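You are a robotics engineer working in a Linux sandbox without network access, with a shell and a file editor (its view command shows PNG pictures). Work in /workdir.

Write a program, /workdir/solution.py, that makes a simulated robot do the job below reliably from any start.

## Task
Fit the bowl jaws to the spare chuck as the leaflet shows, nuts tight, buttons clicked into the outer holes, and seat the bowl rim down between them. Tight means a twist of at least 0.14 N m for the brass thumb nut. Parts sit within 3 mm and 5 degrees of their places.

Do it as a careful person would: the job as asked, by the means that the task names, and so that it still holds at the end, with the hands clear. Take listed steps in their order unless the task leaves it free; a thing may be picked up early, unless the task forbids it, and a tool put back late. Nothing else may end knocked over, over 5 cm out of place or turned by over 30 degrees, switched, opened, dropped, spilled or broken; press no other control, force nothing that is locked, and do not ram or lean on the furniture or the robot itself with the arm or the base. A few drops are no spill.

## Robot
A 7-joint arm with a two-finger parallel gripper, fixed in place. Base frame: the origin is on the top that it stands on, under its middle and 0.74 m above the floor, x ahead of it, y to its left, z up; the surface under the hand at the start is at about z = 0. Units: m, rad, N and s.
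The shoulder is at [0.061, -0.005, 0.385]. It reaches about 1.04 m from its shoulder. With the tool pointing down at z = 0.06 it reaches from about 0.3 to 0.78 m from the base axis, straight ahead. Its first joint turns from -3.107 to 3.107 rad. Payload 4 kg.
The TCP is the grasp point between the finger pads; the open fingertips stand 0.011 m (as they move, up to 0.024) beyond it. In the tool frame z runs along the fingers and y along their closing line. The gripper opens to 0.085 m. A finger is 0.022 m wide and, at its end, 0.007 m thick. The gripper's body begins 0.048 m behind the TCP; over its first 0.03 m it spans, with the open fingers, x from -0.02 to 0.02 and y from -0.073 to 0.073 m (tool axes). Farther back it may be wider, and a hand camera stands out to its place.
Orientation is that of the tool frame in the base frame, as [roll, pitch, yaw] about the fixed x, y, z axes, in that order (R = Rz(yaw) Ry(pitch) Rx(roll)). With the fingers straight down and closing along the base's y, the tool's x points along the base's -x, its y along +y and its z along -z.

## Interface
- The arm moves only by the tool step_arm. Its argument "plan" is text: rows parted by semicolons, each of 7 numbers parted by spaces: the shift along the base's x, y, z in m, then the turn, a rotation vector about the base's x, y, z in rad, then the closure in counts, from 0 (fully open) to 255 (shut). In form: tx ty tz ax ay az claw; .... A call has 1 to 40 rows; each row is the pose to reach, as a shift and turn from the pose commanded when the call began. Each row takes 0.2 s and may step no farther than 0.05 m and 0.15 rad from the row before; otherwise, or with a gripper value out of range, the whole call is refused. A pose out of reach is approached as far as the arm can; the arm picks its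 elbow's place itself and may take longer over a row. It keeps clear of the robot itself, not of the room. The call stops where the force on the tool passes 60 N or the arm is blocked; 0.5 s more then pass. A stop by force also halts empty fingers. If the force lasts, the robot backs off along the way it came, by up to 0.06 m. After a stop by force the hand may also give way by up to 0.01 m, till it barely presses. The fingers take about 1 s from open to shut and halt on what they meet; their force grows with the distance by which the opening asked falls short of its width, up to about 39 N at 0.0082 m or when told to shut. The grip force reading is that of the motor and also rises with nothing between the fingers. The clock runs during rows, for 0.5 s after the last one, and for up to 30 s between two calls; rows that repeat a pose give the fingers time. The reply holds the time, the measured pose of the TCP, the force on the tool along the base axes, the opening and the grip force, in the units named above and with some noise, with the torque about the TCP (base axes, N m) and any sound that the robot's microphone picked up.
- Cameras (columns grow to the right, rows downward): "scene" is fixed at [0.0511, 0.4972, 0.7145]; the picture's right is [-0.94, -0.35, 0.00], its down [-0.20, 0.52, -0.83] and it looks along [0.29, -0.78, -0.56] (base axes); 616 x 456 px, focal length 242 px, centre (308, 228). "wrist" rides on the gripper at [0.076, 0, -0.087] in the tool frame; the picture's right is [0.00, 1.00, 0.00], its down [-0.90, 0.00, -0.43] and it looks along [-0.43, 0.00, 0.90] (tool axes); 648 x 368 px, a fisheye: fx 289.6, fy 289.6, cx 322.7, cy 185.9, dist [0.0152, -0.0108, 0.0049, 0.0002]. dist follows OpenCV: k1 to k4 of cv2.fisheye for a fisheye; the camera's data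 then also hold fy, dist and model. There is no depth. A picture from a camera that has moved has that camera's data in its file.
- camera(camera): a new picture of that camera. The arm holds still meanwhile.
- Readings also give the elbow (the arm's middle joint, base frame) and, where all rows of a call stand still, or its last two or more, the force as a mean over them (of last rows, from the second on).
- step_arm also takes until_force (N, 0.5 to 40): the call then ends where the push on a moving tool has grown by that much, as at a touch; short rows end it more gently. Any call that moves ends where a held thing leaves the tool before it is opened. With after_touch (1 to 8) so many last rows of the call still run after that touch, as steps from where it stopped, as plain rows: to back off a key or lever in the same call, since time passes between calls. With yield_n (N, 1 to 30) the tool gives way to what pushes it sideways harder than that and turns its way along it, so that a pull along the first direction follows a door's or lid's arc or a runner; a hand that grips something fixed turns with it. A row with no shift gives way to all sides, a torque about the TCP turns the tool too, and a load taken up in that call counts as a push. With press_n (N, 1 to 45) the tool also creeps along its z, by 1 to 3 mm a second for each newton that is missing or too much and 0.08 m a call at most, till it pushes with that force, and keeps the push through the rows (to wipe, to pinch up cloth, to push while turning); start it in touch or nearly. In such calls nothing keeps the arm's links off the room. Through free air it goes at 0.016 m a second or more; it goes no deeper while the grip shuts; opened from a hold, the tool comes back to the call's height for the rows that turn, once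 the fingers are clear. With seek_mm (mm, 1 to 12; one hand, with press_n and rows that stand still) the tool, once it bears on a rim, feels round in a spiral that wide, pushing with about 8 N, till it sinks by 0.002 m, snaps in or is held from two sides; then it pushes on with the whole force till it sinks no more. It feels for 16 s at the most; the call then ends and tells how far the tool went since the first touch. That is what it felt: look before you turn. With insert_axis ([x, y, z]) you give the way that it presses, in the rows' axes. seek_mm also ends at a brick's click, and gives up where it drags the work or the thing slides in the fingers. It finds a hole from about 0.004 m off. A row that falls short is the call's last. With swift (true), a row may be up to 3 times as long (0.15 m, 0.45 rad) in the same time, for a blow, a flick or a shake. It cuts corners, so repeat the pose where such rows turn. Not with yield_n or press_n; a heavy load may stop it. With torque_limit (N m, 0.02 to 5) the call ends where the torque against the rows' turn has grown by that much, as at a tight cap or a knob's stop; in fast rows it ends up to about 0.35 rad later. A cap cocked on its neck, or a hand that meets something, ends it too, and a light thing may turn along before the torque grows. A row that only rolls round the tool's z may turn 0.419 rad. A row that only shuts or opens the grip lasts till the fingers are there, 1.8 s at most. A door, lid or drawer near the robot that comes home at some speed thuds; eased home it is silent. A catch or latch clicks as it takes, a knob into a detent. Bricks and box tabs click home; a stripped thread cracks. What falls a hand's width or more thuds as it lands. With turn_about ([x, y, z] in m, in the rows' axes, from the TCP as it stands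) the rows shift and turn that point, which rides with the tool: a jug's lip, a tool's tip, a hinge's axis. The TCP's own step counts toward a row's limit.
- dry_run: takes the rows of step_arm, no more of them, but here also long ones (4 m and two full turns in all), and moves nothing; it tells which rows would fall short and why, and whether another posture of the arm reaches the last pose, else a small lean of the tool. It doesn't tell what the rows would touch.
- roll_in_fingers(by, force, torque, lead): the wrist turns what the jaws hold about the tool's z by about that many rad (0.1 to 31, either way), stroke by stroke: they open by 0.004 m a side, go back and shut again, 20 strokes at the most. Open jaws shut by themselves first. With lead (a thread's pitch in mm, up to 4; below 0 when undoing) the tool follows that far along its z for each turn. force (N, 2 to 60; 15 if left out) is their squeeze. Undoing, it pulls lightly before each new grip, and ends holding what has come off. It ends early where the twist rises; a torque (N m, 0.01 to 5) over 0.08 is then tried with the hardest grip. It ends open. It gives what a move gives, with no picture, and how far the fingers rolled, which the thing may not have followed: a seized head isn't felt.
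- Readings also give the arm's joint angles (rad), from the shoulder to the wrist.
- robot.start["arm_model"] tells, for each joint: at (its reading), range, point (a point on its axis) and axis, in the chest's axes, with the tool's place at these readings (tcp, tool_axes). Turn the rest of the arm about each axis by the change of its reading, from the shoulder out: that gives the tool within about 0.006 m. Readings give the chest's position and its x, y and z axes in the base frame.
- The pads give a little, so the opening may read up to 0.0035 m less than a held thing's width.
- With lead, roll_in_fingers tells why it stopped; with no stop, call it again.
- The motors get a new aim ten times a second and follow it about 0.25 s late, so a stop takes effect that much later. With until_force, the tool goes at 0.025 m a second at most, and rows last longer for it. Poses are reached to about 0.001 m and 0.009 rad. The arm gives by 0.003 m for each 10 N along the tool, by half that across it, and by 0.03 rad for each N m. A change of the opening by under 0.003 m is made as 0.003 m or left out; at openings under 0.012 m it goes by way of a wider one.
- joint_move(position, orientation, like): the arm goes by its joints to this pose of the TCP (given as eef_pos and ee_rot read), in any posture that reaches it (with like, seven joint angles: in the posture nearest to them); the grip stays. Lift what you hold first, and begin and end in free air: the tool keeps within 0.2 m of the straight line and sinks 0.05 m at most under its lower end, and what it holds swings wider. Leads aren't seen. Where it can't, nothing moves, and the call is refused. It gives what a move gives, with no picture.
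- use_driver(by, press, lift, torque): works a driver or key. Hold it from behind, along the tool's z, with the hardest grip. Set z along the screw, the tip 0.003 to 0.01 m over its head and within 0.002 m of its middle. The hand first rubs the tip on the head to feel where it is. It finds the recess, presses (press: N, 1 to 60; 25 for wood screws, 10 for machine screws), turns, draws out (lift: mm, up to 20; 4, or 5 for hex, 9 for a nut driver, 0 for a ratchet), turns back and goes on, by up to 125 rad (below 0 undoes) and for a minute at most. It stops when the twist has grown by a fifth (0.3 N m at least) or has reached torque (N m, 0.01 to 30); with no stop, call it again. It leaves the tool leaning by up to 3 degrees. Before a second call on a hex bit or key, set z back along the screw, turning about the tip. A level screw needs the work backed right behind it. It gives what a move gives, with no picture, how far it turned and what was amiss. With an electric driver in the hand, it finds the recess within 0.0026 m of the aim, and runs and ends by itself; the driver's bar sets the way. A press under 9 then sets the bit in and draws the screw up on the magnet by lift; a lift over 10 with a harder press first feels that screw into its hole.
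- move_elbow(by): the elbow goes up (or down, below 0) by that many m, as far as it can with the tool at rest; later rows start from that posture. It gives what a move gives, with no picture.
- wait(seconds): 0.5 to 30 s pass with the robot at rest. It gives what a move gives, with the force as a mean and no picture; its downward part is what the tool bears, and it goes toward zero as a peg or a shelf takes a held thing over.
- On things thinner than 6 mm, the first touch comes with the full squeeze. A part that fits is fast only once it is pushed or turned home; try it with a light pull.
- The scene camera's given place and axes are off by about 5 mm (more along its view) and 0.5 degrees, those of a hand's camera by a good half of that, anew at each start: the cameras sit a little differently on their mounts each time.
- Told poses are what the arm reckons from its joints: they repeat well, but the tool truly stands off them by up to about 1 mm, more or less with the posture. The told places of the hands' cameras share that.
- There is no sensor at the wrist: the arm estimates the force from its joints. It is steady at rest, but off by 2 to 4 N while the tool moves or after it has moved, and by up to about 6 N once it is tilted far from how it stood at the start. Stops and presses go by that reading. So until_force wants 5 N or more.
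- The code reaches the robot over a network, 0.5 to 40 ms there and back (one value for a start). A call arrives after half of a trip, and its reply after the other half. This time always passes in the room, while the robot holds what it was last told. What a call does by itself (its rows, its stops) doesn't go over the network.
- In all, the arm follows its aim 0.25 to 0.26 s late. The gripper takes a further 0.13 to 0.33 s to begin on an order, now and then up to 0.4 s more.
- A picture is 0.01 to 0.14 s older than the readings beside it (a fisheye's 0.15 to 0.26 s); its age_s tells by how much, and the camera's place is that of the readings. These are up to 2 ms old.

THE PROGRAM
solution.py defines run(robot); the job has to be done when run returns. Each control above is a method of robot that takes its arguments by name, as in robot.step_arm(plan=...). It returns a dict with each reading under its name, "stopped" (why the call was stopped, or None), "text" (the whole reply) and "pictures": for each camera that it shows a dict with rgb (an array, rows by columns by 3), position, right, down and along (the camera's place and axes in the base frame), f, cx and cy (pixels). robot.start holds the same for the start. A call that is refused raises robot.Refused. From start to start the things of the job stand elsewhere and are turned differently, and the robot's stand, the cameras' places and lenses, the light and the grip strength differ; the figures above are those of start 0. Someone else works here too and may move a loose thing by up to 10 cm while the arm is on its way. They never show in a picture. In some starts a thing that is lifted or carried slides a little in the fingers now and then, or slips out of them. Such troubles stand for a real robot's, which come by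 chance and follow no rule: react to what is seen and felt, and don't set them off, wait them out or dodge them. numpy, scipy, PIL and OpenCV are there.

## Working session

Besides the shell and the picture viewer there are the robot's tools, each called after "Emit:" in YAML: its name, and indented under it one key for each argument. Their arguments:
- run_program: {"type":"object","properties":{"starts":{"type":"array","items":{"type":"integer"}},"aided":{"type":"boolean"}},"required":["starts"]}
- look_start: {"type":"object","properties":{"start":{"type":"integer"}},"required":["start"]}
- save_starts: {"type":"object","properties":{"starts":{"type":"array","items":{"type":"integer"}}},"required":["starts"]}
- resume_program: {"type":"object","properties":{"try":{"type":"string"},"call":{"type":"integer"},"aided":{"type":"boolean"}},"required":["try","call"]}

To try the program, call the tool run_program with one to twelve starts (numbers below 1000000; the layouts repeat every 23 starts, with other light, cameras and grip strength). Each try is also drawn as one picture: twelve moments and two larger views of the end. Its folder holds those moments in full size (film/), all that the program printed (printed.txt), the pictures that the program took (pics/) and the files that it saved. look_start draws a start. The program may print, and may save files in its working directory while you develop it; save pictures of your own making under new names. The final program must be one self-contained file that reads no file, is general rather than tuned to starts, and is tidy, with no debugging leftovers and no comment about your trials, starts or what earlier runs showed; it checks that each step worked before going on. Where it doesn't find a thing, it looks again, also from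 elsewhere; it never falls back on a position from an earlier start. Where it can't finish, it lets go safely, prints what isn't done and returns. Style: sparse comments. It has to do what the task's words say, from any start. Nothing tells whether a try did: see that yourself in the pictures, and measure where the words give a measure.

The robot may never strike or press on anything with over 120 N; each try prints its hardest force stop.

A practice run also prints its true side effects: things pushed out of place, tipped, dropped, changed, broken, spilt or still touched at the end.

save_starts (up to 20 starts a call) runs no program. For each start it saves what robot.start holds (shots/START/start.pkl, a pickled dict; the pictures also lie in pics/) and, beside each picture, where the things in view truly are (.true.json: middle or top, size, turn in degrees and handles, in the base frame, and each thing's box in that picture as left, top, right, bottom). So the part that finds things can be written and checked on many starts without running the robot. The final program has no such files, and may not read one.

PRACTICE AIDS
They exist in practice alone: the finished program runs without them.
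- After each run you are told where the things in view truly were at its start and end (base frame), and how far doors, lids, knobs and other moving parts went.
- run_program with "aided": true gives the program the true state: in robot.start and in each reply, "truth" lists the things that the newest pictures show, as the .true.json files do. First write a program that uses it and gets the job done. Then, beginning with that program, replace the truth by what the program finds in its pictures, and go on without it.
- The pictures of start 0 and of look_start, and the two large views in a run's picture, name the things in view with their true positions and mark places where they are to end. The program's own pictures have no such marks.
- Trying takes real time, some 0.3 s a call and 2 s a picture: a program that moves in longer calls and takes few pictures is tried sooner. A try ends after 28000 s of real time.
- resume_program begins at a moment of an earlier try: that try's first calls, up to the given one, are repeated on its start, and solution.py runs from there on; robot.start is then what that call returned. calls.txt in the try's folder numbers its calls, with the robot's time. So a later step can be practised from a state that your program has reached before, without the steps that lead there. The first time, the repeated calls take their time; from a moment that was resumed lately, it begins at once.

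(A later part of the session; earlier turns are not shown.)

```bash
cd /workdir/dev; cat src/e_find.py src/f_room.py src/g_plan.py
```

```text
SLIDING = [0.005, 0.005, 0, 0, 0, 0]
LEVEL = [0.008, 0.008, 0, 0, 0, 0.15]
FREE = [0.008, 0.008, 0.008, 0.15, 0.15, 0.15]


def below(view):
    """The middle of what a view shows of the table."""
    return view.on_level(view.centre - [0, 30], 0.0)


def find_chuck(view):
    """The bare chuck, by its cross of dark slides."""
    def regions(x, y):
        r, across = np.hypot(x, y), np.minimum(np.abs(x), np.abs(y))
        return ((across < 0.01) & (r > 0.019) & (r < 0.056)) | (r < 0.01), (across > 0.014) & (r < 0.043)

    plan = Plan([view], below(view), 0.55, 2.5 * MM, SLIDE_Z)
    for guess in plan.search(-plan.shade, regions, 0.06, np.arange(0, 90, 7.5) * DEG, 0.3, 0.6, 5):
        fit = Fit([view], chuck_shape, guess.shifted(-SLIDE_Z * Z), [0.008] * 3 + [0, 0, 0.15], (4, 3, 2, 1.5, 1.5))
        if fit.holds(0.65, 180) and abs(fit.pose.p[2]) < 0.025:
            ray = unit(fit.pose(SLIDE_Z * Z) - view.eye.p)
            return Pose(fit.pose.p - ray * fit.pose.p[2] / ray[2], fit.pose.R)
    return None


def wooden_patches(views, centre, reach, half, most):
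    def regions(x, y):
        out = np.maximum(np.abs(x) - half[0], np.abs(y) - half[1])
        return (out > -0.025) & (out < -0.004), (out > 0.004) & (out < 0.025)

    plan = Plan(views, centre, reach + 0.21, 5 * MM, BOARD_Z)
    wood = np.clip(plan.yellow - np.median(plan.yellow[plan.seen]), -0.1, 0.35)
    guesses = plan.search(wood, regions, 0.21, np.arange(0, 180, 4) * DEG, 0.1, 0.3, 6, 0.4)
    return [Pose(at_height(guess.p, 0), guess.R) for guess in guesses if apart(guess.p, centre) < reach][:most]


def fit_board(views, near, chuck):
    """The size and pose of the board near this place; its x points away from the chuck."""
    found = []
    for half in (JAW_BOARD, BUTTON_BOARD):
        for guess in wooden_patches(views, near, 0.12, half, 1):
            R = max((guess.R @ yawed(k * math.pi / 2) for k in range(4)), key=lambda R: R[:, 0] @ (guess.p - chuck.p))
            fit = Fit(views, board_shape(half), Pose(guess.p, R), LEVEL, (10, 7, 5, 3, 2, 1.5))
            found.append((fit.match, half, fit.pose))
    match, half, pose = max(found, key=lambda f: f[0], default=(0, None, None))
    return (half, pose) if match > 0.45 else None


def find_leaflet(views, chuck, row):
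    """The leaflet, by its white lower edge; `row` is the heading of the line of boards."""
    def regions(x, y):
        within = (np.abs(x) < 0.205) & (y > 0.003) & (y < 0.016)
        return within, (np.abs(x) < 0.24) & (y > -0.016) & (y < 0.016) & ((y < -0.003) | (np.abs(x) > 0.215))

    plan = Plan(views, chuck.p, 0.55, 4 * MM, 0)
    angles = [row + side + d * DEG for side in (0, math.pi) for d in range(-20, 21, 2)]
    guesses = plan.search(plan.shade - 1.5 * plan.yellow, regions, 0.25, angles, 0.3, 0.4, 4, 0.4)
    fits = [Fit(views, leaflet_shape, guess, [0.02, 0.01, 0, 0, 0, 0.1], (14, 10, 6, 3, 2, 1.5))
            for guess in guesses if guess.inv()(chuck.p)[1] < 0]
    return max(fits, key=lambda f: f.match * f.count, default=None)


def dark_spots(view, centre, half, z):
    plan = Plan([view], centre, half, 0.8 * MM, z)
    shade = np.where(plan.seen, plan.shade, -6).astype(np.float32)
    shade = cv2.GaussianBlur(shade, (0, 0), 1.0)
    depth = cv2.morphologyEx(shade, cv2.MORPH_BLACKHAT, cv2.getStructuringElement(cv2.MORPH_ELLIPSE, (17, 17)))
    depth = np.minimum(depth, 1.5)
    score = cv2.GaussianBlur(depth, (0, 0), 2.5) - cv2.GaussianBlur(depth, (0, 0), 5)
    return np.array([plan.places[c] for c in plan.peaks(score * plan.seen, 0.07, 3 * MM, 250)]).reshape(-1, 3)


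def hole_patterns(spots):
    """Sets of spots that lie as a plate's holes do, in any oblique view. The best come first."""
    xy, found = spots[:, :2], []
    weights = np.c_[HOLES[:, :2], np.ones(6)] @ np.linalg.inv(np.c_[HOLES[[0, 4, 5], :2], np.ones(3)])
    unskew = np.linalg.inv(HOLES[4:, :2] - HOLES[0, :2])
    for i, stud in enumerate(xy):
        near = np.nonzero(np.linalg.norm(xy - stud, axis=1) < 0.056)[0]
        if len(near) < 5:
            continue
        pairs = np.array([p for p in itertools.permutations(near, 2) if i not in p])
        trios = np.concatenate([np.tile(stud, (len(pairs), 1, 1)), xy[pairs]], 1)
        skew = unskew @ (trios[:, 1:] - stud)
        scale = np.linalg.svd(skew, compute_uv=False)
        sane = (np.linalg.det(skew) > 0) & (scale[:, 1] > 0.4) & (scale[:, 0] > 0.75) & (scale[:, 0] < 1.5)
        gaps = np.linalg.norm((weights @ trios[sane])[:, :, None] - xy[near], axis=3)
        for gap in gaps:
            hit = gap.min(1) < 2.6 * MM
            if hit.sum() >= 5:
                found.append((np.minimum(gap.min(1), 4 * MM).sum(), near[gap.argmin(1)], hit))
    return [(index, hit) for _, index, hit in sorted(found, key=lambda f: f[0])]


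def plate_poses(view, places, hit):
    """The poses of a plate whose holes are seen toward these places."""
    rays = unit(places[hit] - view.eye.p)
    ahead = unit(rays.mean(0))
    frame = Pose(view.eye.p, np.array([unit(cross(Y, ahead)), cross(ahead, unit(cross(Y, ahead))), ahead]).T)
    local = rays @ frame.R
    _, turns, shifts, _ = cv2.solvePnPGeneric(HOLES[hit], local[:, :2] / local[:, 2:], np.eye(3), None,
                                              flags=cv2.SOLVEPNP_IPPE)
    return [frame @ Pose(t.ravel(), turn(r)) for r, t in zip(turns, shifts) if np.all(np.isfinite(r))]


def laid_flat(view, plate, z):
    middle = view.on_level(view.project(plate(PLATE_MID)), z)
    tips = view.on_level(view.project(plate(PLATE_CORNERS[[0, 3]])), z)
    R = yawed(heading(tips[1] - tips[0]))
    return Pose(middle - R @ PLATE_MID, R)


def find_plates(view, centre, half, z=BOARD_Z + PLATE_T):
    """Fits of the plates that this view shows, flat or leaning."""
    spots = dark_spots(view, centre, half, z)
    fits, used = [], set()
    for index, hit in hole_patterns(spots)[:40]:
        if used & set(index[hit]):
            continue
        poses = plate_poses(view, spots[index], hit)
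        tries = [Fit([view], plate_shape, p, [0.01, 0.01, 0.01, 0.2, 0.2, 0.2], (3, 3, 2, 1.5, 1.5))
                 for p in poses if p.R[2, 2] > 0.5 and -0.02 < p(PLATE_MID)[2] < z + 0.05]
        fit = max(tries, key=lambda f: f.match, default=None)
        if fit and fit.holds(0.7, 130):
            fits.append(fit)
            used |= set(index[hit])
    return fits


def blobs(plan, image, radius, floor):
    """The middles of the places where a disc of this radius stands out in the image, and by how much."""
    n = int((radius + 0.012) / plan.cell)
    r = np.hypot(*np.meshgrid(np.arange(-n, n + 1), np.arange(-n, n + 1))) * plan.cell
    inside, seen = plan.mean(image, r < 0.9 * radius)
    around, _ = plan.mean(image, (r > radius + 0.005) & (r < radius + 0.012))
    score, found = (inside - around) * (seen > 0.7), []
    for cell in plan.peaks(score, floor, radius, 14):
        weight = np.clip(3 * (image - around[cell]) / score[cell] - 1.2, 0, 1) * plan.seen + 1e-6
        place = plan.places[cell]
        for _ in range(3):
            window = np.linalg.norm(plan.places - place, axis=2) < radius + 0.006
            place = np.average(plan.places[window], 0, weight[window])
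        found.append((place, score[cell]))
    return found


def fit_round(views, kind, pose):
    return Fit(views, kind.shape, pose, SLIDING if len(kind.headings) == 1 else [0.005, 0.005, 0, 0, 0, 0.3])


def identify(views, room, kind, place):
    """The lie that best explains what the last view shows toward a place: its part and fit."""
    view, best = views[-1], (-1, None, None)
    away = unit(at_height(place - view.eye.p, 0))
    for lie in kind.lies:
        for height, level in itertools.product(lie.heights, (DECK_Z, BOARD_Z, 0.0)):
            top = view.on_level(view.project(place), level + height + lie.centre[2]) - lie.centre
            if best[0] > 0.93 or all(room.floor(top + 3 * MM * d) != level for d in (X, -X, Y, -Y)):
                continue
            for angle, shift in itertools.product(lie.headings, [0] if len(lie.headings) > 1 else [0, -2 * MM, 2 * MM]):
                fit = fit_round(views, lie, Pose(top + shift * away, yawed(angle)))
                score = fit.match - 0.03 * (lie is not kind or height > kind.height) - 0.5 * (fit.count < 45)
                if score > best[0]:
                    best = (score, Part(lie, fit.pose), fit)
    return best[1:]


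def find_parts(view, room, kind, centre, half):
    """The parts of one kind that this view shows near a place."""
    if kind is PLATE:
        return [Part(PLATE, room.rested(view, fit.pose)) for fit in find_plates(view, centre, half)]
    parts = []
    for part in room.parts(kind):
        fit = fit_round([view], part.kind, part.pose)
        if apart(part.middle, centre) < half and fit.holds(0.75, 45):
            parts.append(Part(part.kind, fit.pose))
    cell, level = 3 * MM if kind is BOWL else 1.2 * MM, BOARD_Z + kind.height + kind.centre[2]
    plan, radius = Plan([view], centre, half + kind.radius, cell, level), 0.95 * kind.radius
    if kind is NUT:
        spots = blobs(plan, plan.yellow - plan.red, radius, 0.12)
        spots += [(place, 0) for place, _ in blobs(plan, plan.shade, radius, 0.3)[:4]]
    else:
        spots = blobs(plan, plan.red, radius, 0.45)
    for place, score in spots:
        ray = unit(place - view.eye.p)
        if all(norm(cross(ray, p.centre - view.eye.p)) > 1.1 * kind.radius for p in parts + room.parts(kind, True)):
            part, fit = identify([view], room, kind, place)
            if part and fit.holds(0.78 - 0.3 * min(score, 1), 45):
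                parts.append(part)
    return parts


def box(low, high):
    return np.array(list(itertools.product(*zip(low, high))), float)


@functools.lru_cache(maxsize=64)
def hand_points(gap):
    """Spheres (place and radius) that cover the fingers and the hand, in the tool's frame."""
    h, t = gap / 2, tip_length(gap)
    pad = np.array([(0, 0), (3.5, 0), (7, 0), (0, 6), (8.5, 6), (0, 13), (11, 13), (0, 23), (14, 23), (0, 36), (14, 36)]) * MM
    link = np.array([(8, 44), (24, 44), (28, 60)]) * MM
    points = [[x * MM, s * (h + y), t - z, 0] for s in (-1, 1) for x in (-11, -5.5, 0, 5.5, 11) for y, z in pad]
    points += [[x, s * (h + y), t - z, 0.008] for s in (-1, 1) for x in (-0.013, 0.013) for y, z in link]
    points += [[0, s * y, -0.075, 0.024] for s in (-1, 1) for y in (0.02, 0.05)]
    points += [[0, 0, z, 0.046] for z in (-0.115, -0.16, -0.21, -0.26)] + [[-0.04, 0, -0.1, 0.024]]
    points += [[0.082, 0, -0.098, 0.024]] + [[0.057, y, -0.148, 0.026] for y in (-0.03, 0, 0.03)]
    return np.array(points)


class Room:
    """What stands on the bench, as convex solids."""

    def __init__(self, kin):
        self.kin = kin
        self.chuck = self.leaflet = None
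        self.boards, self.pegs = {}, []
        self.loose, self.fitted = [], []
        foot = at_height(kin.shoulder, 0)
        self.stand = [np.array([[0, 0, 1.0, 0]]), solid(foot + box((-0.16, -0.13, 0.05), (0.075, 0.225, 0.1))),
                      solid(foot + turned_hull([(0.055, 0), (0.06, 0.43)]))]
        self.rebuild()

    def rebuild(self):
        self.fixed = self.stand + [solid(p + box((-0.003, -0.003, 0), (0.003, 0.003, 0.007))) for p in self.pegs]
        self.fixed += [solid(pose(box((-x, -y, 0), (x, y, BOARD_Z)))) for (x, y), pose in self.boards.items()]
        if self.leaflet:
            self.fixed.append(solid(self.leaflet(np.vstack([SHEET, box((-0.21, 0, 0), (0.21, 0.195, 0.006))]))))
        if self.chuck:
            self.fixed += [solid(self.chuck(turned_hull(profile, 12))) for profile in
                           ([(0.07, 0), (0.07, 0.02)], [(0.059, 0), (0.059, SLIDE_Z)])]
            self.fixed += [solid(self.seat(k)(hole + box((-0.003, -0.003, -PLATE_T), (0.003, 0.003, top))))
                           for k in range(4) for hole, top in zip(HOLES, (STUD_Z - DECK_Z, 0))]

    def seat(self, k):
        return self.chuck @ Pose(DECK_Z * Z, yawed(k * math.pi / 2))

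    def parts(self, kind, fitted=False):
        return [part for part in (self.fitted if fitted else self.loose) if part.kind.upright is kind]

    def missing(self, kind):
        return len(self.parts(kind) + self.parts(kind, True)) < kind.count

    def drop(self, part):
        self.loose = [other for other in self.loose if other is not part]

    def floor(self, p):
        """The height of the surface at this place."""
        if self.chuck and apart(p, self.chuck.p) < PLATE_OUT and len(self.parts(PLATE, True)) == 4:
            return DECK_Z
        on_board = any(np.all(np.abs(pose.inv()(p)[:2]) < half) for half, pose in self.boards.items())
        return BOARD_Z if on_board else 0.0

    def rested(self, view, plate):
        """A plate's pose, made exact where it lies flat."""
        level = PLATE_T + (BOARD_Z if plate(PLATE_MID)[2] > PLATE_T + BOARD_Z / 2 else 0)
        if plate.tilt < 7 * DEG and abs(plate(PLATE_MID)[2] - level) < 0.006:
            fit = Fit([view], plate_shape, laid_flat(view, plate, level), LEVEL, (2, 1.5, 1.5))
            if fit.match > Fit([view], plate_shape, plate, FREE, (1.5,)).match - 0.1:
                return fit.pose
        return plate

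    def gauge(self, without=None):
        """A function that tells how far spheres are from everything but one part."""
        solids = self.fixed + [part.solid for part in self.loose + self.fitted if part is not without]
        planes, starts = np.vstack(solids), np.cumsum([0] + [len(s) for s in solids[:-1]])

        def clearance(pose, spheres):
            outside = np.maximum.reduceat(pose(spheres[:, :3]) @ planes[:, :3].T + planes[:, 3], starts, axis=1)
            return float(np.min(outside.min(1) - spheres[:, 3]))
        return clearance

    def forearm(self, q):
        """The tool's pose at these joint angles, and spheres round the forearm in its frame."""
        pose, joints, _ = self.kin.forward(q)
        return pose, np.c_[pose.inv()(np.linspace(joints[3], joints[5], 6)), np.full(6, 0.06)]

    def update(self, view, kind, found):
        """Takes in the parts that a view shows."""
        found = [part for part in found if all(norm(part.middle - other.middle) > 0.008 for other in self.parts(kind, True))]
        near = min(kind.radius * 1.6, 0.04)
        old = [part for part in self.parts(kind) if all(apart(part.middle, new.middle) > near for new in found)]
        old.sort(key=lambda part: view.sees(view.project(part.pose(part.kind.hull))).mean())
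        self.loose = [part for part in self.loose if part.kind.upright is not kind]
        self.loose += (found + old)[:kind.count - len(self.parts(kind, True))]


class Grip:
    """A way to hold a part: the tool's pose in the part's frame.

    A square grip serves to fit the part. With any other it is put down again, turned by `tumble` to the lie `after`."""

    def __init__(self, kind, hold, lean, depth, aside=0.0, over=None):
        middle, angle, self.width = hold
        self.opening = self.width + kind.play
        corner = -FINGER / 2 * np.clip(lean / (35 * DEG), -1, 1)
        R = hand_axes(angle, lean)
        anchor = middle - (depth - (FINGER / 2 - abs(corner)) * abs(math.sin(lean))) * Z
        self.tool = Pose(anchor - R @ [corner + aside, 0, tip_length(self.width)], R)
        self.square = kind.upright is kind and (kind is not PLATE or abs(lean) < 23 * DEG)
        self.useful = self.square or over is not None
        self.after, self.tumble = kind, Pose((0, 0, 0))
        if over is not None:
            self.after = kind.upright.lies[kind.upright.lies.index(kind) - 1]
            self.tumble = Pose(self.after.centre, turn(math.pi / 2 * Y) @ yawed(-over)) @ Pose(-kind.centre)
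        self.cost = (2 * abs(lean) + 2.5 * max(-lean, 0) + 150 * (kind.depths[0] - depth) + 300 * abs(aside)
                     + (0 if self.useful else 1 if kind is PLATE else 4))


def grips_of(kind):
    leans = np.arange(-30, 41 if kind.upright is kind is not PLATE else 66, 5) * DEG
    grips = [Grip(kind, *choice) for choice in itertools.product(kind.holds, leans, kind.depths)]
    if kind is not PLATE:
        grips += [Grip(kind, hold, 0, kind.depths[0], aside * MM) for hold in kind.holds for aside in (-7, -4, 4, 7)]
    for (way, extent), lean in itertools.product(kind.tumbles, np.array([-35, -30, 50, 55, 60, 65]) * DEG):
        hold = ((extent - FINGER * math.cos(lean)) * toward(way), way + (lean < 0) * math.pi, kind.holds[0][2])
        grips += [Grip(kind, hold, lean, depth, over=way) for depth in kind.depths]
    return sorted(grips, key=lambda grip: grip.cost)


GRIPS = {lie: grips_of(lie) for kind in KINDS for lie in kind.lies}
# Where a plate can be pushed round: the place on its rim, the way of the push and the sense of the turn.
PUSHES = [(np.array([s * x, y, 0]), unit([s * dx, dy, 0]), s * sense) for s in (-1, 1)
          for x, y, dx, dy, sense in ((0.044, 0.046, -1, 1, 1), (0.044, 0.063, -0.57, -0.82, -1))]


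def cheapest(options):
    """What goes with the least cost among (cost, choice) pairs, or None."""
    return min(options, key=lambda option: option[0], default=(0, None))[1]


def way_out(part):
    return part.pose.R[:, 2] if part.pose.tilt < 45 * DEG else Z


class Planner:
    """Chooses poses and paths that the arm can reach and that touch nothing."""

    def __init__(self, arm, room):
        self.arm, self.room, self.kin = arm, room, arm.kin

    def effort(self, pose, spheres, clearance, margin):
        """What it costs to go to a pose; None where it is out of reach or too tight."""
        if not self.kin.in_span(pose):
            return None
        room = clearance(pose, spheres)
        q = self.kin.posture(pose) if room > margin else None
        if q is None or clearance(*self.room.forearm(q)) < 0:
            return None
        return (0.05 * np.abs(q - self.arm.q).max() + 100 * max(2.5 * MM - room, 0)
                + max(abs(q[6]) - 2.4, 0) + abs(q[2]))

    def approachable(self, pose, way, spheres, clearance, margin):
        steps = [pose.shifted(way * d) for d in (0.008, 0.018, 0.035)]
        return (all(self.kin.in_span(p) and clearance(p, spheres) > margin for p in steps)
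                and self.kin.posture(steps[-1]) is not None)

    def grip(self, part, margin=0.6 * MM, like=None):
        """The cost of the best grip for a loose part, and that grip. `like` is a tool pose to keep near."""
        clearance, best = self.room.gauge(part), (math.inf, None)
        for grip in GRIPS[part.kind]:
            if grip.cost > best[0]:
                break
            pose = part.pose @ grip.tool
            cost = grip.cost + (2 * norm(turn_of(pose.R @ like.R.T)) if like and grip.square else 0)
            if cost > best[0] or not self.kin.in_span(pose):
                continue
            wide = hand_points(grip.opening)
            effort = self.effort(pose, np.vstack([wide, hand_points(grip.width)]), clearance, margin)
            if effort is None or cost + effort > best[0]:
                continue
            if part.kind is PLATE and grip.square and self.seating(PLATE, grip, grip.tool.inv(), part) is None:
                effort += 1.0
            if cost + effort < best[0] and self.approachable(pose, way_out(part), wide, clearance, margin):
                best = (cost + effort, grip)
        return best

    def push(self, plate):
        """The start and the stroke of a push with shut fingers that turns a plate's length along the arm's reach."""
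        out = toward(self.kin.azimuth(plate.middle))
        skew = heading(out) - heading(plate.pose.R[:, 0])
        homeward = out * np.sign(0.5 - apart(plate.middle, self.kin.shoulder))
        beside, clear_of_all, spheres = self.room.gauge(plate), self.room.gauge(), hand_points(0.0)
        normal, options = plate.pose.R[:, 2], []
        for (point, way, sense), side, lean in itertools.product(PUSHES, range(0, 360, 15), range(-20, 61, 10)):
            R, way = hand_axes(side * DEG, lean * DEG), plate.pose.R @ way
            overhang = -R[:, 2] @ way + 0.25 * abs(R[:, 1] @ way)
            tips = spheres[spheres[:, 3] == 0, :3] @ R.T
            lowest = np.min(tips @ normal)
            tips = tips[tips @ normal < lowest + 7 * MM]
            front = tips[tips @ way > np.max(tips @ way) - 2 * MM].mean(0)
            start = Pose(plate.pose(point) - front + normal * (front @ normal - lowest - 7 * MM) - 8 * MM * way, R)
            angle = (sense * skew) % math.pi
            stroke = way * (8 * MM + np.clip(angle / DEG, 12, 30) * MM)
            cost = self.effort(start, spheres, clear_of_all, MM) if overhang < 0.6 else None
            if (cost is not None and self.approachable(start, way_out(plate), spheres, clear_of_all, MM)
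                    and all(self.effort(start.shifted(s * stroke), spheres, beside, MM) is not None for s in (0.5, 1))):
                cost += angle + 1.5 * max(overhang, 0) + 0.5 * abs(lean * DEG) - 0.3 * way @ homeward
                options.append((cost, (start, stroke)))
        return cheapest(options)

    def seats(self, kind):
        """The places that are still free for this kind."""
        room = self.room
        if kind is PLATE:
            seats = [room.seat(k) for k in range(4)]
        elif kind is NUT:
            seats = [Pose(room.seat(k)(HOLES[0] + NUT_H * Z)) for k in range(4)]
        elif kind is BUTTON:
            seats = [Pose(plate.pose(hole + BUTTON_H * Z)) for plate in room.parts(PLATE, True) for hole in HOLES[4:]]
        else:
            seats = [Pose(room.chuck((DECK_Z + BOWL_H) * Z))]
        taken = room.parts(kind, True)
        return [seat for seat in seats if all(apart(seat(kind.middle), part.middle) > 0.01 for part in taken)]

    def seating(self, kind, grip, held, without=None):
        """The free seat that is best reached with a part held so."""
        clearance, spheres, options = self.room.gauge(without), hand_points(grip.opening), []
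        for seat, angle in itertools.product(self.seats(kind), [0] if kind is PLATE else range(0, 360, 15)):
            place = seat @ Pose((0, 0, 0), yawed(angle * DEG))
            pose = place @ held.inv()
            cost = self.effort(pose, spheres, clearance, 0.3 * MM)
            if cost is not None and self.kin.posture(pose.shifted(0.05 * Z)) is not None:
                options.append((cost + 0.3 * abs(wrap(heading(pose.R[:, 0]) - self.kin.azimuth(pose.p))), place))
        return cheapest(options)

    def parking(self, grip, held):
        """A free place on a board from which the held part can be taken further: the part there and the tool's pose."""
        kind, options = grip.after, []
        for half, board in self.room.boards.items():
            xs, ys = (np.arange(kind.radius + 0.005 - h, h - kind.radius - 0.005, 0.02) for h in half)
            for x, y, angle in itertools.product(xs, ys, range(0, 360, 20)):
                spot = board([x, y, BOARD_Z + kind.heights[-1]])
                place = Pose(spot, yawed(angle * DEG)) @ Pose(-kind.middle)
                pose = place @ grip.tumble @ held.inv()
                cost = (norm(pose.p - self.arm.pose.p) + 0.05 * norm(turn_of(pose.R @ self.arm.pose.R.T))
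                        + 2 * max(abs(apart(spot, self.kin.shoulder) - 0.48) - 0.15, 0))
                options.append((cost, place, pose))
        clearance, spheres = self.room.gauge(), hand_points(grip.opening)
        body = np.array([(a + b) / 2 for a, b in itertools.combinations_with_replacement(kind.hull, 2)])
        body = np.c_[body[:, :2], np.tile([0.0125 - kind.heights[-1], 0.012], (len(body), 1))]
        for _, place, pose in sorted(options, key=lambda option: option[0]):
            if (clearance(place, body) > 0 and self.effort(pose.shifted(6 * MM * Z), spheres, clearance, 0) is not None
                    and self.approachable(pose, Z, spheres, clearance, 0)):
                again = self.grip(Part(kind, place))[1]
                if again and again.useful:
                    return Part(kind, place), pose
        return None

    def vantage(self, point, distance):
        """A pose from which the camera looks down on a point."""
        clearance, spheres, options = self.room.gauge(), hand_points(FULL_GAP), []
        spot = self.arm.mount(unit([0, -0.12, 1]) * distance)
        for side, lean in itertools.product(np.arange(-4, 4) * math.pi / 4, np.arange(0, 1.3, 0.16)):
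            R = hand_axes(self.kin.azimuth(point) + side, lean)
            cost = self.effort(Pose(point - R @ spot, R), spheres, clearance, 0.02)
            if cost is not None:
                options.append((cost + abs(lean - 0.32) + 0.03 * abs(side), Pose(point - R @ spot, R)))
        return cheapest(options)

    def spanned(self, pose):
        """This pose, drawn in or out till the arm spans it."""
        out = toward(self.kin.azimuth(pose.p)) * (-1 if self.kin.span(pose) > 0.5 else 1)
        poses = (pose.shifted(d * out) for d in np.arange(0, 0.25, 0.005))
        return next((p for p in poses if self.kin.in_span(p)), pose)

    def raised(self, pose, z):
        return pose if pose.p[2] >= z else self.spanned(Pose(at_height(pose.p, z), pose.R))

    def waypoint(self, goal):
        """A high and easy pose on the way to a goal."""
        side = self.kin.azimuth((self.arm.pose.p + goal.p) / 2)
        return Pose(at_height(self.kin.shoulder, 0.28) + 0.45 * toward(side), hand_axes(side))

    def route(self, goal, spheres):
        """The stops of the lowest clear way to a goal, by the joints."""
        clearance, best = self.room.gauge(), (-math.inf, None)
        start = self.arm.pose
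        need = min(0.015, clearance(start, spheres) - MM, clearance(goal, spheres) - MM)
        for z in (0, 0.1, 0.13, 0.16, 0.19, 0.23, 0.28, 0.34):
            stops = [self.raised(p, z) for p in (start, goal) if p.p[2] < z] + [goal]
            postures = [self.arm.q] + [self.kin.posture(p) for p in stops]
            if any(q is None for q in postures):
                continue
            least = math.inf
            for a, b in zip(postures, postures[1:]):
                for q in np.linspace(a, b, 2 + int(np.abs(b - a).max() / 0.025))[1:]:
                    pose, forearm = self.room.forearm(q)
                    least = min(least, clearance(pose, np.vstack([spheres, forearm])))
                    if least < min(need, best[0]):
                        break
            if least >= need:
                return stops
            best = max(best, (least, stops), key=lambda option: option[0])
        return best[1] if best[0] > 0.002 else None
```

```bash
cd /workdir/dev; cat src/h_hand.py src/i_job.py
```

```text
class Hand:
    """Moves about the room, looks, and picks parts up and puts them down."""

    def __init__(self, robot):
        self.arm = Arm(robot)
        self.room = Room(self.arm.kin)
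        self.planner = Planner(self.arm, self.room)
        self.kind = self.grip = self.held = None
        self.last_seen = None
        self.tried = []

    def spheres(self):
        hand = hand_points(round(self.arm.gap, 3))
        if self.held is None:
            return hand
        return np.vstack([hand, np.c_[self.held(self.kind.hull), np.zeros(len(self.kind.hull))]])

    def check(self):
        """Raises a setback if the last move lost the part or was stopped."""
        self.check_grip()
        if self.arm.stopped:
            raise Setback('a move was stopped (%s)' % self.arm.stopped)

    def check_grip(self):
        if self.held is None:
            return
        self.last_seen = (self.arm.pose @ self.held)(self.kind.middle)
        if 'left the tool' in (self.arm.stopped or '') or self.arm.gap < 0.7 * self.grip.width:
            self.held = None
            raise Setback('the %s slipped out of the fingers' % self.kind.name)

    def follow(self, goal):
        stops = self.planner.route(goal, self.spheres())
        for stop in stops or ():
            if not self.arm.swing(stop):
                return False
            self.check()
        return stops is not None

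    def travel(self, goal):
        if not self.follow(goal) and not (self.follow(self.planner.waypoint(goal)) and self.follow(goal)):
            raise Setback('there is no clear way')

    def move(self, goal, step=0.01, exact=False):
        self.arm.move(goal, step=step, rest=2)
        self.check()
        if exact:
            self.arm.settle(goal)
            self.check()

    def rise(self, d, step=0.01):
        self.move(self.planner.spanned(self.arm.aim.shifted(d)), step)

    def touch(self, d, step, force=6):
        """Moves till something is felt, and tells whether it was."""
        free = self.arm.shift(d, step=step, until_force=force, rest=0)
        self.check_grip()
        return not free

    def look(self):
        self.arm.pause()
        self.check_grip()
        return self.arm.look()

    def view_of(self, point, distance):
        """A view of a point from about this far, or None."""
        for farther in (0, 0.04, 0.09):
            pose = self.planner.vantage(point, distance + farther)
            if pose:
                self.travel(pose)
                return self.look()
        return None

    def scan(self, view, centre, half, kinds=KINDS):
        """Notes the parts that a view shows near a place."""
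        if self.room.leaflet:
            view.blank(self.room.leaflet(SHEET))
        found = []
        for kind in kinds:
            parts = find_parts(view, self.room, kind, centre, half)
            self.room.update(view, kind, parts)
            found += [part for part in parts if part in self.room.loose]
        return found

    def search(self, kinds, centre):
        """Looks at a place and then round it till no part of these kinds is missing. Tells whether none is."""
        self.arm.grip(FULL_GAP)
        out = self.arm.kin.azimuth(centre)
        spots = [(centre, 0.3)] + [(centre + 0.14 * toward(out + a * DEG), 0.24) for a in (0, 90, 270, 180)]
        for spot, distance in spots:
            view = self.view_of(at_height(spot, BOARD_Z), distance)
            if view:
                self.scan(view, spot, distance * 0.8, kinds)
            note('search', [len(self.room.parts(k)) for k in kinds])
            if not any(self.room.missing(kind) for kind in kinds):
                return True
        return False

    def locate(self, part, grip):
        """Looks at a part from two places close by, and gives it anew."""
        views, kind = [], part.kind.upright
        for height in (0.075, 0.03):
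            if grip and grip.square:
                pose = self.planner.spanned((part.pose @ grip.tool).shifted(height * way_out(part)))
                self.move(pose, step=0.015) if views else self.travel(pose)
                view = self.look()
            else:
                view = self.view_of(part.middle, 0.14 + height * 1.2)
            found = self.scan(view, part.middle, 0.13) if view else []
            near = [p for p in found if p.kind.upright is kind and apart(p.middle, part.middle) < 0.015]
            if not near:
                self.room.drop(part)
                self.last_seen = part.middle
                raise Setback('a %s is not where it was' % kind.name)
            views.append(view)
            part = near[0]
        better = part
        if kind is not PLATE:
            better, fit = identify(views, self.room, kind, part.centre)
            note('located', kind.name, kind.lies.index(better.kind), fit.match, (better.middle - part.middle) * 1000, better.middle)
        elif part.pose.tilt > 0:
            better = Part(kind, Fit(views, kind.shape, part.pose, FREE, (3, 2, 1.5, 1.5)).pose)
            note('located', kind.name, better.middle, better.pose.tilt / DEG, heading(better.pose.R[:, 0]) / DEG)
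        self.room.drop(part)
        self.room.loose.append(better)
        return better

    def choose(self, kind):
        """The loose part to take next and a likely grip: any on the chuck first, those that gave trouble last."""
        options = []
        for part in self.room.parts(kind):
            cost, grip = self.planner.grip(part, -3 * MM)
            cost = min(cost, 8) - 10 * (apart(part.middle, self.room.chuck.p) < 0.1)
            options.append((cost + 3 * sum(apart(p, part.middle) < 0.01 for p in self.tried), (part, grip)))
        return cheapest(options)

    def pick(self, kind):
        """Takes up a part. A plate that lies out of the fingers' reach is pushed round instead."""
        part, grip = self.choose(kind)
        self.tried.append(part.middle)
        self.arm.grip(max(grip.opening, 0.055) if grip else FULL_GAP)
        part = self.locate(part, grip)
        grip = self.planner.grip(part, like=self.arm.pose)[1]
        if grip is None and kind is PLATE:
            return self.nudge(part)
        if grip is None:
            raise Setback('no grip on a %s is clear' % kind.name)
        note('grip', grip.width, math.acos(-grip.tool.R[2, 2]) / DEG * np.sign(grip.tool.R[2, 0]), grip.cost, grip.useful)
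        pose, way = part.pose @ grip.tool, way_out(part)
        if norm(turn_of(pose.R @ self.arm.pose.R.T)) > 0.3 or not grip.square:
            self.arm.grip(grip.opening)
            self.travel(pose.shifted(0.035 * way))
        self.arm.grip(grip.opening)
        self.move(pose.shifted(0.022 * way), exact=True)
        if self.touch(-0.022 * way, 0.004, 8) and norm(self.arm.pose.p - pose.p) > 2 * MM:
            raise Setback('the fingers met something beside a %s' % kind.name)
        self.arm.settle(pose)
        held = self.arm.pose.inv() @ part.pose
        self.arm.grip(0)
        self.room.drop(part)
        self.last_seen = part.middle
        if abs(self.arm.gap - grip.width) > 0.004:
            raise Setback('the fingers did not take the %s' % kind.name)
        self.kind, self.grip, self.held = part.kind, grip, held
        if kind is not PLATE and grip.square:
            self.held.p[1] = 0
        self.rise(0.012 * way, 0.004)
        self.rise(0.025 * Z)

    def nudge(self, plate):
        push = self.planner.push(plate)
        if push is None:
            raise Setback('a jaw plate can be neither gripped nor pushed')
        (start, stroke), way = push, way_out(plate)
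        note('nudge', stroke * 1000, start.R[:, 2])
        self.arm.grip(0)
        self.travel(start.shifted(0.035 * way))
        if not self.touch(-0.035 * way, 0.004, 8):
            self.touch(stroke, 0.004, 15)
            self.arm.shift(-4 * MM * unit(stroke), step=0.004)
        self.rise(0.035 * way)
        self.room.drop(plate)
        self.last_seen = plate.middle

    def feel(self, view):
        """Measures how the part sits in the fingers, where it may have slid."""
        kind, pose, axes = self.kind, view.tool @ self.held, view.tool.R
        loose = [0.008, 0.004, 0.008, 0.1, 0.15, 0.1] if kind is PLATE else [0, 0.001, 0.004, 0, 0, 0]
        fit = Fit([view], kind.shape, pose, loose, (6, 4, 2.5, 1.5, 1.5) if kind is PLATE else (1.5, 1.5), axes)
        for slide in (0, 4, -4, 8, -8):
            other = Fit([view], kind.shape, pose.shifted(slide * MM * axes[:, 2]), loose, axes=axes)
            if other.match > fit.match + 0.15 and other.count > 0.7 * fit.count:
                fit = other
        seen = view.tool.inv() @ fit.pose
        note('feel %.2f %d' % (fit.match, fit.count), (seen(kind.middle) - self.held(kind.middle)) * 1000, turn_of(seen.R @ self.held.R.T) / DEG, self.arm.gap)
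        if fit.match < 0.35:
            raise Setback('the %s does not sit square in the fingers' % kind.name)
        if kind is PLATE or abs(seen.p[2] - self.held.p[2]) > 1.2 * MM:
            self.held = seen

    def release(self, lift=0.03):
        self.held = None
        self.arm.grip(self.grip.opening)
        self.rise(lift * Z, 0.008)

    def park(self):
        """Puts the held part down on a free place."""
        parking = self.planner.parking(self.grip, self.held)
        if parking is None:
            raise Setback('there is no free place for the %s' % self.kind.name)
        part, pose = parking
        note('park', part.middle, pose.R[:, 2])
        self.travel(pose.shifted(0.035 * Z))
        self.move(pose.shifted(0.014 * Z), exact=True)
        self.touch(-0.02 * Z, 0.002, 5)
        note('parked', (self.arm.pose.p - pose.p) * 1000, self.arm.force)
        self.room.loose.append(part)
        self.last_seen = None
        self.release()

    def let_go(self):
        """Lowers whatever is in the fingers till it rests, and leaves it."""
        arm = self.arm
        if arm.claw == 255 and arm.gap > 0.004:
            arm.shift(-arm.aim.p[2] * Z, step=0.004, until_force=6, rest=0)
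        self.held = None
        arm.grip(max(arm.gap + 0.01, 0.03) if arm.claw == 255 else arm.gap)
        arm.move(self.planner.spanned(arm.aim.shifted(0.04 * Z)), step=0.01)


# Heading, lean, height, and offsets back and aside of the views by which the camera is trued.
CALIBRATION_VIEWS = ((0, 0.3, 0.34, 0.03, 0), (0, 0, 0.22, 0.03, 0), (-1.8, 0, 0.155, 0.04, 0),
                     (-0.7, 0, 0.15, 0.03, 0.06), (0.7, 0, 0.15, 0.04, -0.06), (1.8, 0, 0.155, 0.03, 0))


class Job(Hand):
    """The steps of the leaflet."""

    offers = 0

    def find_work(self):
        """Finds the chuck, trues the camera on it, and maps the bench."""
        arm, room, planner = self.arm, self.room, self.planner
        chuck = find_chuck(self.look())
        self.move(planner.spanned(Pose(at_height(arm.aim.p, 0.35), arm.aim.R)), step=0.03)
        ahead = arm.kin.azimuth(arm.pose.p)
        for side, lean in ((1.6, 0), (0, 0), (-1.6, 0), (0, 0.45), (1.6, 0.45), (-1.6, 0.45)):
            if chuck is None:
                self.travel(planner.spanned(Pose(arm.aim.p, hand_axes(ahead + side, lean))))
                chuck = find_chuck(self.look())
        if chuck is None:
            raise Setback('the chuck is not to be seen')
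        ahead, views = arm.kin.azimuth(chuck.p), []
        for side, lean, height, back, aside in CALIBRATION_VIEWS:
            place = at_height(chuck.p, height) + yawed(ahead + side) @ [-back, aside, 0]
            self.travel(planner.spanned(Pose(place, hand_axes(ahead + side, lean))))
            views.append(self.look())
            if len(views) < 3:
                chuck = find_chuck(views[-1]) or chuck
        fit = Fit(views[1:], chuck_shape, chuck, [0.01, 0.01, 0, 0, 0, 0.1], (10, 8, 6, 4, 2.5, 1.5, 1.5),
                  mount=arm.mount)
        note('cal', fit.match, fit.pose.p)
        if fit.match < 0.7:
            raise Setback('the chuck is not seen clearly')
        arm.mount, room.chuck = fit.mount, fit.pose
        views[0].eye = views[0].tool @ arm.mount
        self.find_boards(views)
        return True

    def find_boards(self, views):
        room = self.room
        patches = wooden_patches(views, room.chuck.p, 0.38, BUTTON_BOARD, 3)
        if not patches:
            raise Setback('the boards are not to be seen')
        leaflet = find_leaflet(views, room.chuck, heading(patches[0].p - room.chuck.p))
        room.leaflet = leaflet.pose if leaflet and leaflet.holds(0.35, 60) else None
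        room.rebuild()
        for patch in patches:
            view = self.view_of(patch.p, 0.36) if len(room.boards) < 2 else None
            board = view and fit_board([view], patch.p, room.chuck)
            if board:
                room.boards.setdefault(*board)
                room.rebuild()
                self.scan(view, patch.p, 0.25)
        if len(room.boards) < 2:
            raise Setback('a board is not to be seen')
        board = room.boards[JAW_BOARD]
        if room.missing(PLATE) or room.missing(NUT):
            self.search((PLATE, NUT), board.p)
        front = np.sign(sum(board.inv()(nut.middle)[1] for nut in room.parts(NUT)))
        room.pegs = [board([x, 0.1 * front, BOARD_Z]) for x in (-0.09, -0.03, 0.03, 0.09)]
        room.rebuild()
        note('found', [len(room.parts(k)) for k in KINDS], room.leaflet is not None)

    def assembly_shape(self, eye):
        """The edges of the chuck and of the plates on it, in the chuck's frame."""
        plates = [self.room.chuck.inv() @ part.pose for part in self.room.parts(PLATE, True)]
        bare = [k for k in range(4) if all(abs(wrap(heading(p.R[:, 0]) - k * math.pi / 2)) > 0.5 for p in plates)]
        return np.vstack([placed(deck_shape, p, eye) for p in plates] + ([chuck_shape(eye, bare)] if bare else []))

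    def sight(self, view, *others):
        """Corrects the chuck's place, and that of all on it, by a view from close by. Gives the correction."""
        room = self.room
        view = copy.copy(view)
        view.clear = view.clear.copy()
        if self.held is not None:
            view.blank((view.tool @ self.held)(self.kind.hull))
        for part in room.fitted + list(others):
            if part.kind is not PLATE:
                view.blank(part.pose(part.kind.hull[part.kind.hull[:, 2] > -part.kind.height - MM]))
        fit = Fit([view], self.assembly_shape, room.chuck, [0.002, 0.002, 0, 0, 0, 0], (4, 2.5, 1.5, 1.5))
        note('sight %.2f %d' % (fit.match, fit.count), (fit.pose.p - room.chuck.p)[:2] * 1000)
        if not fit.holds(0.5, 40):
            return Pose((0, 0, 0))
        change = fit.pose @ room.chuck.inv()
        room.chuck, room.fitted = fit.pose, [Part(part.kind, change @ part.pose) for part in room.fitted]
        room.rebuild()
        return change

    def offer(self, seat, hover):
        """Brings the held part exactly over a seat, and gives the seat as it is then seen."""
        self.travel((seat @ self.held.inv()).shifted((hover + 0.022) * Z))
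        for _ in range(4):
            view = self.look()
            self.feel(view)
            seat = self.sight(view) @ seat
            goal = (seat @ self.held.inv()).shifted(hover * Z)
            note('offer', (goal.p - view.tool.p) * 1000)
            self.move(goal, exact=True)
            if norm(goal.p - view.tool.p) < 1.5 * MM:
                break
        return seat

    def above(self, seat):
        """How far the held part stands above its seat."""
        return ((self.arm.pose @ self.held)(self.kind.middle) - seat(self.kind.middle))[2]

    def lower(self, seat, within, step):
        """Lowers the held part onto its seat; where it stands higher than it should, feels round for the hole."""
        arm = self.arm
        self.touch(-(self.above(seat) + 0.002) * Z, step)
        note('lower', self.above(seat) * 1000, arm.force)
        before = arm.pose
        if self.above(seat) > within:
            arm.send([arm.aim] * 3, press_n=9, seek_mm=3, insert_axis=[0, 0, -1])
            self.check_grip()
            note('seek', self.above(seat) * 1000, (arm.pose.p - before.p) * 1000, turn_of(arm.pose.R @ before.R.T) / DEG)
        astray = apart(arm.pose.p, before.p) > 3.5 * MM or norm(turn_of(arm.pose.R @ before.R.T)) > 2 * DEG
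        if astray or self.above(seat) > within:
            raise Setback('the %s does not go onto its seat' % self.kind.name)

    def inspect(self, kind, seat):
        """Looks at a round part in its seat. Gives the seat, and the part's height over it and its tilt."""
        foot = kind.height * Z
        shape = functools.partial(placed, kind.shape, Pose(foot))
        side, tilt = {NUT: (0.0001, 0), BUTTON: (0.0001, 0.1), BOWL: (0.002, 0.03)}[kind]
        for distance in (None, 0.18, 0.24):
            view = self.view_of(seat.p, distance + kind.radius) if distance else self.look()
            if view is None:
                continue
            seat = self.sight(view, Part(kind, seat)) @ seat
            fits = [Fit([view], shape, Pose(seat.p - foot + h * Z), [side, side, 0.004, tilt, tilt, 0])
                    for h in (0, 0.003, 0.006)]
            fit = max(fits, key=lambda f: f.match)
            note('inspect', kind.name, '%.2f %d' % (fit.match, fit.count), (fit.pose(foot) - seat.p) * 1000, fit.pose.tilt / DEG)
            if fit.holds(0.4, 40):
                return seat, fit.pose(foot)[2] - seat.p[2], fit.pose.tilt
        raise Setback('the %s is not on its seat' % kind.name)

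    def fit_plate(self, seat):
        seat = self.offer(seat, 0.027)
        self.lower(seat, 2 * MM, 0.002)
        self.release()
        view = self.look()
        seat = self.sight(view) @ seat
        flat, free = (Fit([view], plate_shape, seat, loose) for loose in (LEVEL, FREE))
        note('confirm %.2f %.2f %d' % (flat.match, free.match, flat.count), (flat.pose(PLATE_MID) - seat(PLATE_MID)) * 1000, free.pose.tilt / DEG)
        if flat.match < max(0.45, free.match - 0.15) or norm(flat.pose(PLATE_MID) - seat(PLATE_MID)) > 2.5 * MM:
            self.room.loose.append(Part(PLATE, free.pose))
            raise Setback('a jaw plate is not flat on its slide')
        return Fit([view], deck_shape, seat, [0.0006, 0.0006, 0, 0, 0, 0.02], (2, 1.5)).pose

    def fit_nut(self, seat):
        arm, tight = self.arm, False
        seat = self.offer(seat, 0.017)
        self.lower(seat, 8.5 * MM, 0.0012)
        self.release(0.02)
        upright = hand_axes(arm.kin.azimuth(seat.p))
        for _ in range(8):
            self.travel(Pose(seat.p + (tip_length(2 * NUT_R) + 0.017) * Z, upright))
            seat, height, _ = self.inspect(NUT, seat)
            if height > 9.5 * MM:
                raise Setback('a thumb nut is not on its stud')
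            if tight and height < 1.5 * MM:
                return seat
            place = Pose(seat.p + (tip_length(2 * NUT_R) - 0.008) * Z, upright)
            if apart(arm.pose.p, place.p) > 3 * MM:
                self.travel(place.shifted(0.025 * Z))
            self.move(place, step=0.005, exact=True)
            tight = arm.screw(31, 0.17)
            note('roll', tight, arm.reply.get('fingers rolled'))
            if tight:
                self.move(Pose(place.p, arm.pose.R), exact=True)
                arm.screw(2, 0.3)
                note('roll', 'twist' in (arm.stopped or ''), arm.reply.get('fingers rolled'))
            self.rise(0.025 * Z, 0.008)
        raise Failed('a thumb nut does not come tight')

    def press(self, rest, force, floor):
        """Pushes straight down till a click, a force or a height, and eases off. Tells whether it clicked."""
        arm, since_click = self.arm, 0
        for _ in range(40):
            load = arm.force - rest
            since_click += since_click > 0 or 'snap' in arm.text
            if since_click > 2 or load[2] > force or arm.pose.p[2] < floor:
                break
            arm.shift(0.15 * MM * load * [1, 1, 0] - 1.5 * MM * Z, rest=2)
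            self.check_grip()
        note('pushed', (arm.pose.p[2] - floor) * 1000, since_click, load)
        arm.move(Pose(arm.pose.p, arm.aim.R), step=0.004)
        return since_click > 0

    def fit_button(self, seat):
        arm = self.arm
        seat = self.offer(seat, 0.014)
        rest, R = arm.force, hand_axes(heading(arm.pose.R[:, 0]))
        self.lower(seat, 8.6 * MM, 0.001)
        clicked = self.press(rest, 30, arm.pose.p[2] - self.above(seat) - 2.5 * MM)
        self.release(0.02)
        for attempt in range(4):
            seat, height, tilt = self.inspect(BUTTON, seat)
            if (clicked or attempt > 0) and height < 1.5 * MM and tilt < (2.5 + attempt) * DEG:
                return seat
            over = Pose(seat.p + tip_length(0) * Z, R)
            self.travel(over.shifted((height + 0.01) * Z))
            arm.grip(0)
            self.move(over.shifted((height + 0.004) * Z), exact=True)
            rest = arm.force
            self.touch(-0.008 * Z, 0.001)
            clicked |= self.press(rest, 25 if clicked else 50, over.p[2] - 3 * MM)
            self.move(over.shifted(0.012 * Z), step=0.005)
            arm.grip(0.03)
        raise Setback('a button does not go home')

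    def fit_bowl(self, seat):
        seat = self.offer(seat, 0.024)
        self.lower(seat, 2.5 * MM, 0.0015)
        self.release(0.05)
        seat, height, tilt = self.inspect(BOWL, seat)
        if height > 3 * MM or tilt > 3 * DEG:
            raise Setback('the bowl is not seated')
        return seat

    def account(self, kind, home):
        """Looks for the parts of a kind that have gone astray."""
        room, places = self.room, []
        if self.last_seen is not None:
            places.append(self.last_seen)
        if not room.parts(kind):
            places += [room.boards[home].p, room.chuck.p]
        for place in places:
            if room.missing(kind):
                self.search([kind], place)
        self.last_seen = None
        if not room.parts(kind):
            raise Setback('a %s is not to be found' % kind.name)

    def advance(self, kind, home, fit):
        """Brings one part of a kind nearer to its seat, and tells whether it is now fitted."""
        if self.held is None:
            self.account(kind, home)
            self.pick(kind)
            self.offers = 0
        if self.held is None:
            return False
        self.offers += 1
        seat = self.grip.square and self.offers < 3 and self.planner.seating(kind, self.grip, self.held)
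        if seat:
            pose = fit(seat)
            self.room.fitted.append(Part(kind, pose))
            self.tried, self.last_seen = [], None
        elif self.offers < 5:
            self.park()
        else:
            self.let_go()
        return bool(seat)

    def persist(self, tries, step, *arguments):
        """Repeats a step till it tells that it is done, and gets clear after each setback."""
        trouble = 'a part could not be brought to its seat'
        for _ in range(tries):
            try:
                if step(*arguments):
                    return
            except Setback as why:
                trouble = str(why)
                print('Trying again: %s.' % trouble)
                self.arm.pause()
                if self.held is None:
                    self.let_go()
                else:
                    self.arm.move(self.planner.spanned(self.arm.aim.shifted(0.03 * Z)), step=0.005)
        raise Failed(trouble)

    def do(self):
        self.persist(3, self.find_work)
        for kind, home, fit in ((PLATE, JAW_BOARD, self.fit_plate), (NUT, JAW_BOARD, self.fit_nut),
                                (BUTTON, BUTTON_BOARD, self.fit_button), (BOWL, BUTTON_BOARD, self.fit_bowl)):
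            for _ in range(kind.count):
                self.persist(16, self.advance, kind, home, fit)

    def withdraw(self):
        """Leaves the hand empty and clear of the work."""
        if self.held is not None:
            with contextlib.suppress(Setback):
                self.park()
        self.let_go()
        self.arm.move(self.planner.raised(self.arm.aim, 0.28))


def run(robot):
    job = Job(robot)
    try:
        job.do()
        print('The jaws are fitted and the bowl is seated.')
    except (Failed, robot.Refused) as why:
        left = [(kind.count - len(job.room.parts(kind, True)), kind.name) for kind in KINDS]
        print('Stopped: %s. Not fitted: %s.' % (why, ', '.join('%d x %s' % item for item in left if item[0])))
    job.withdraw()
```

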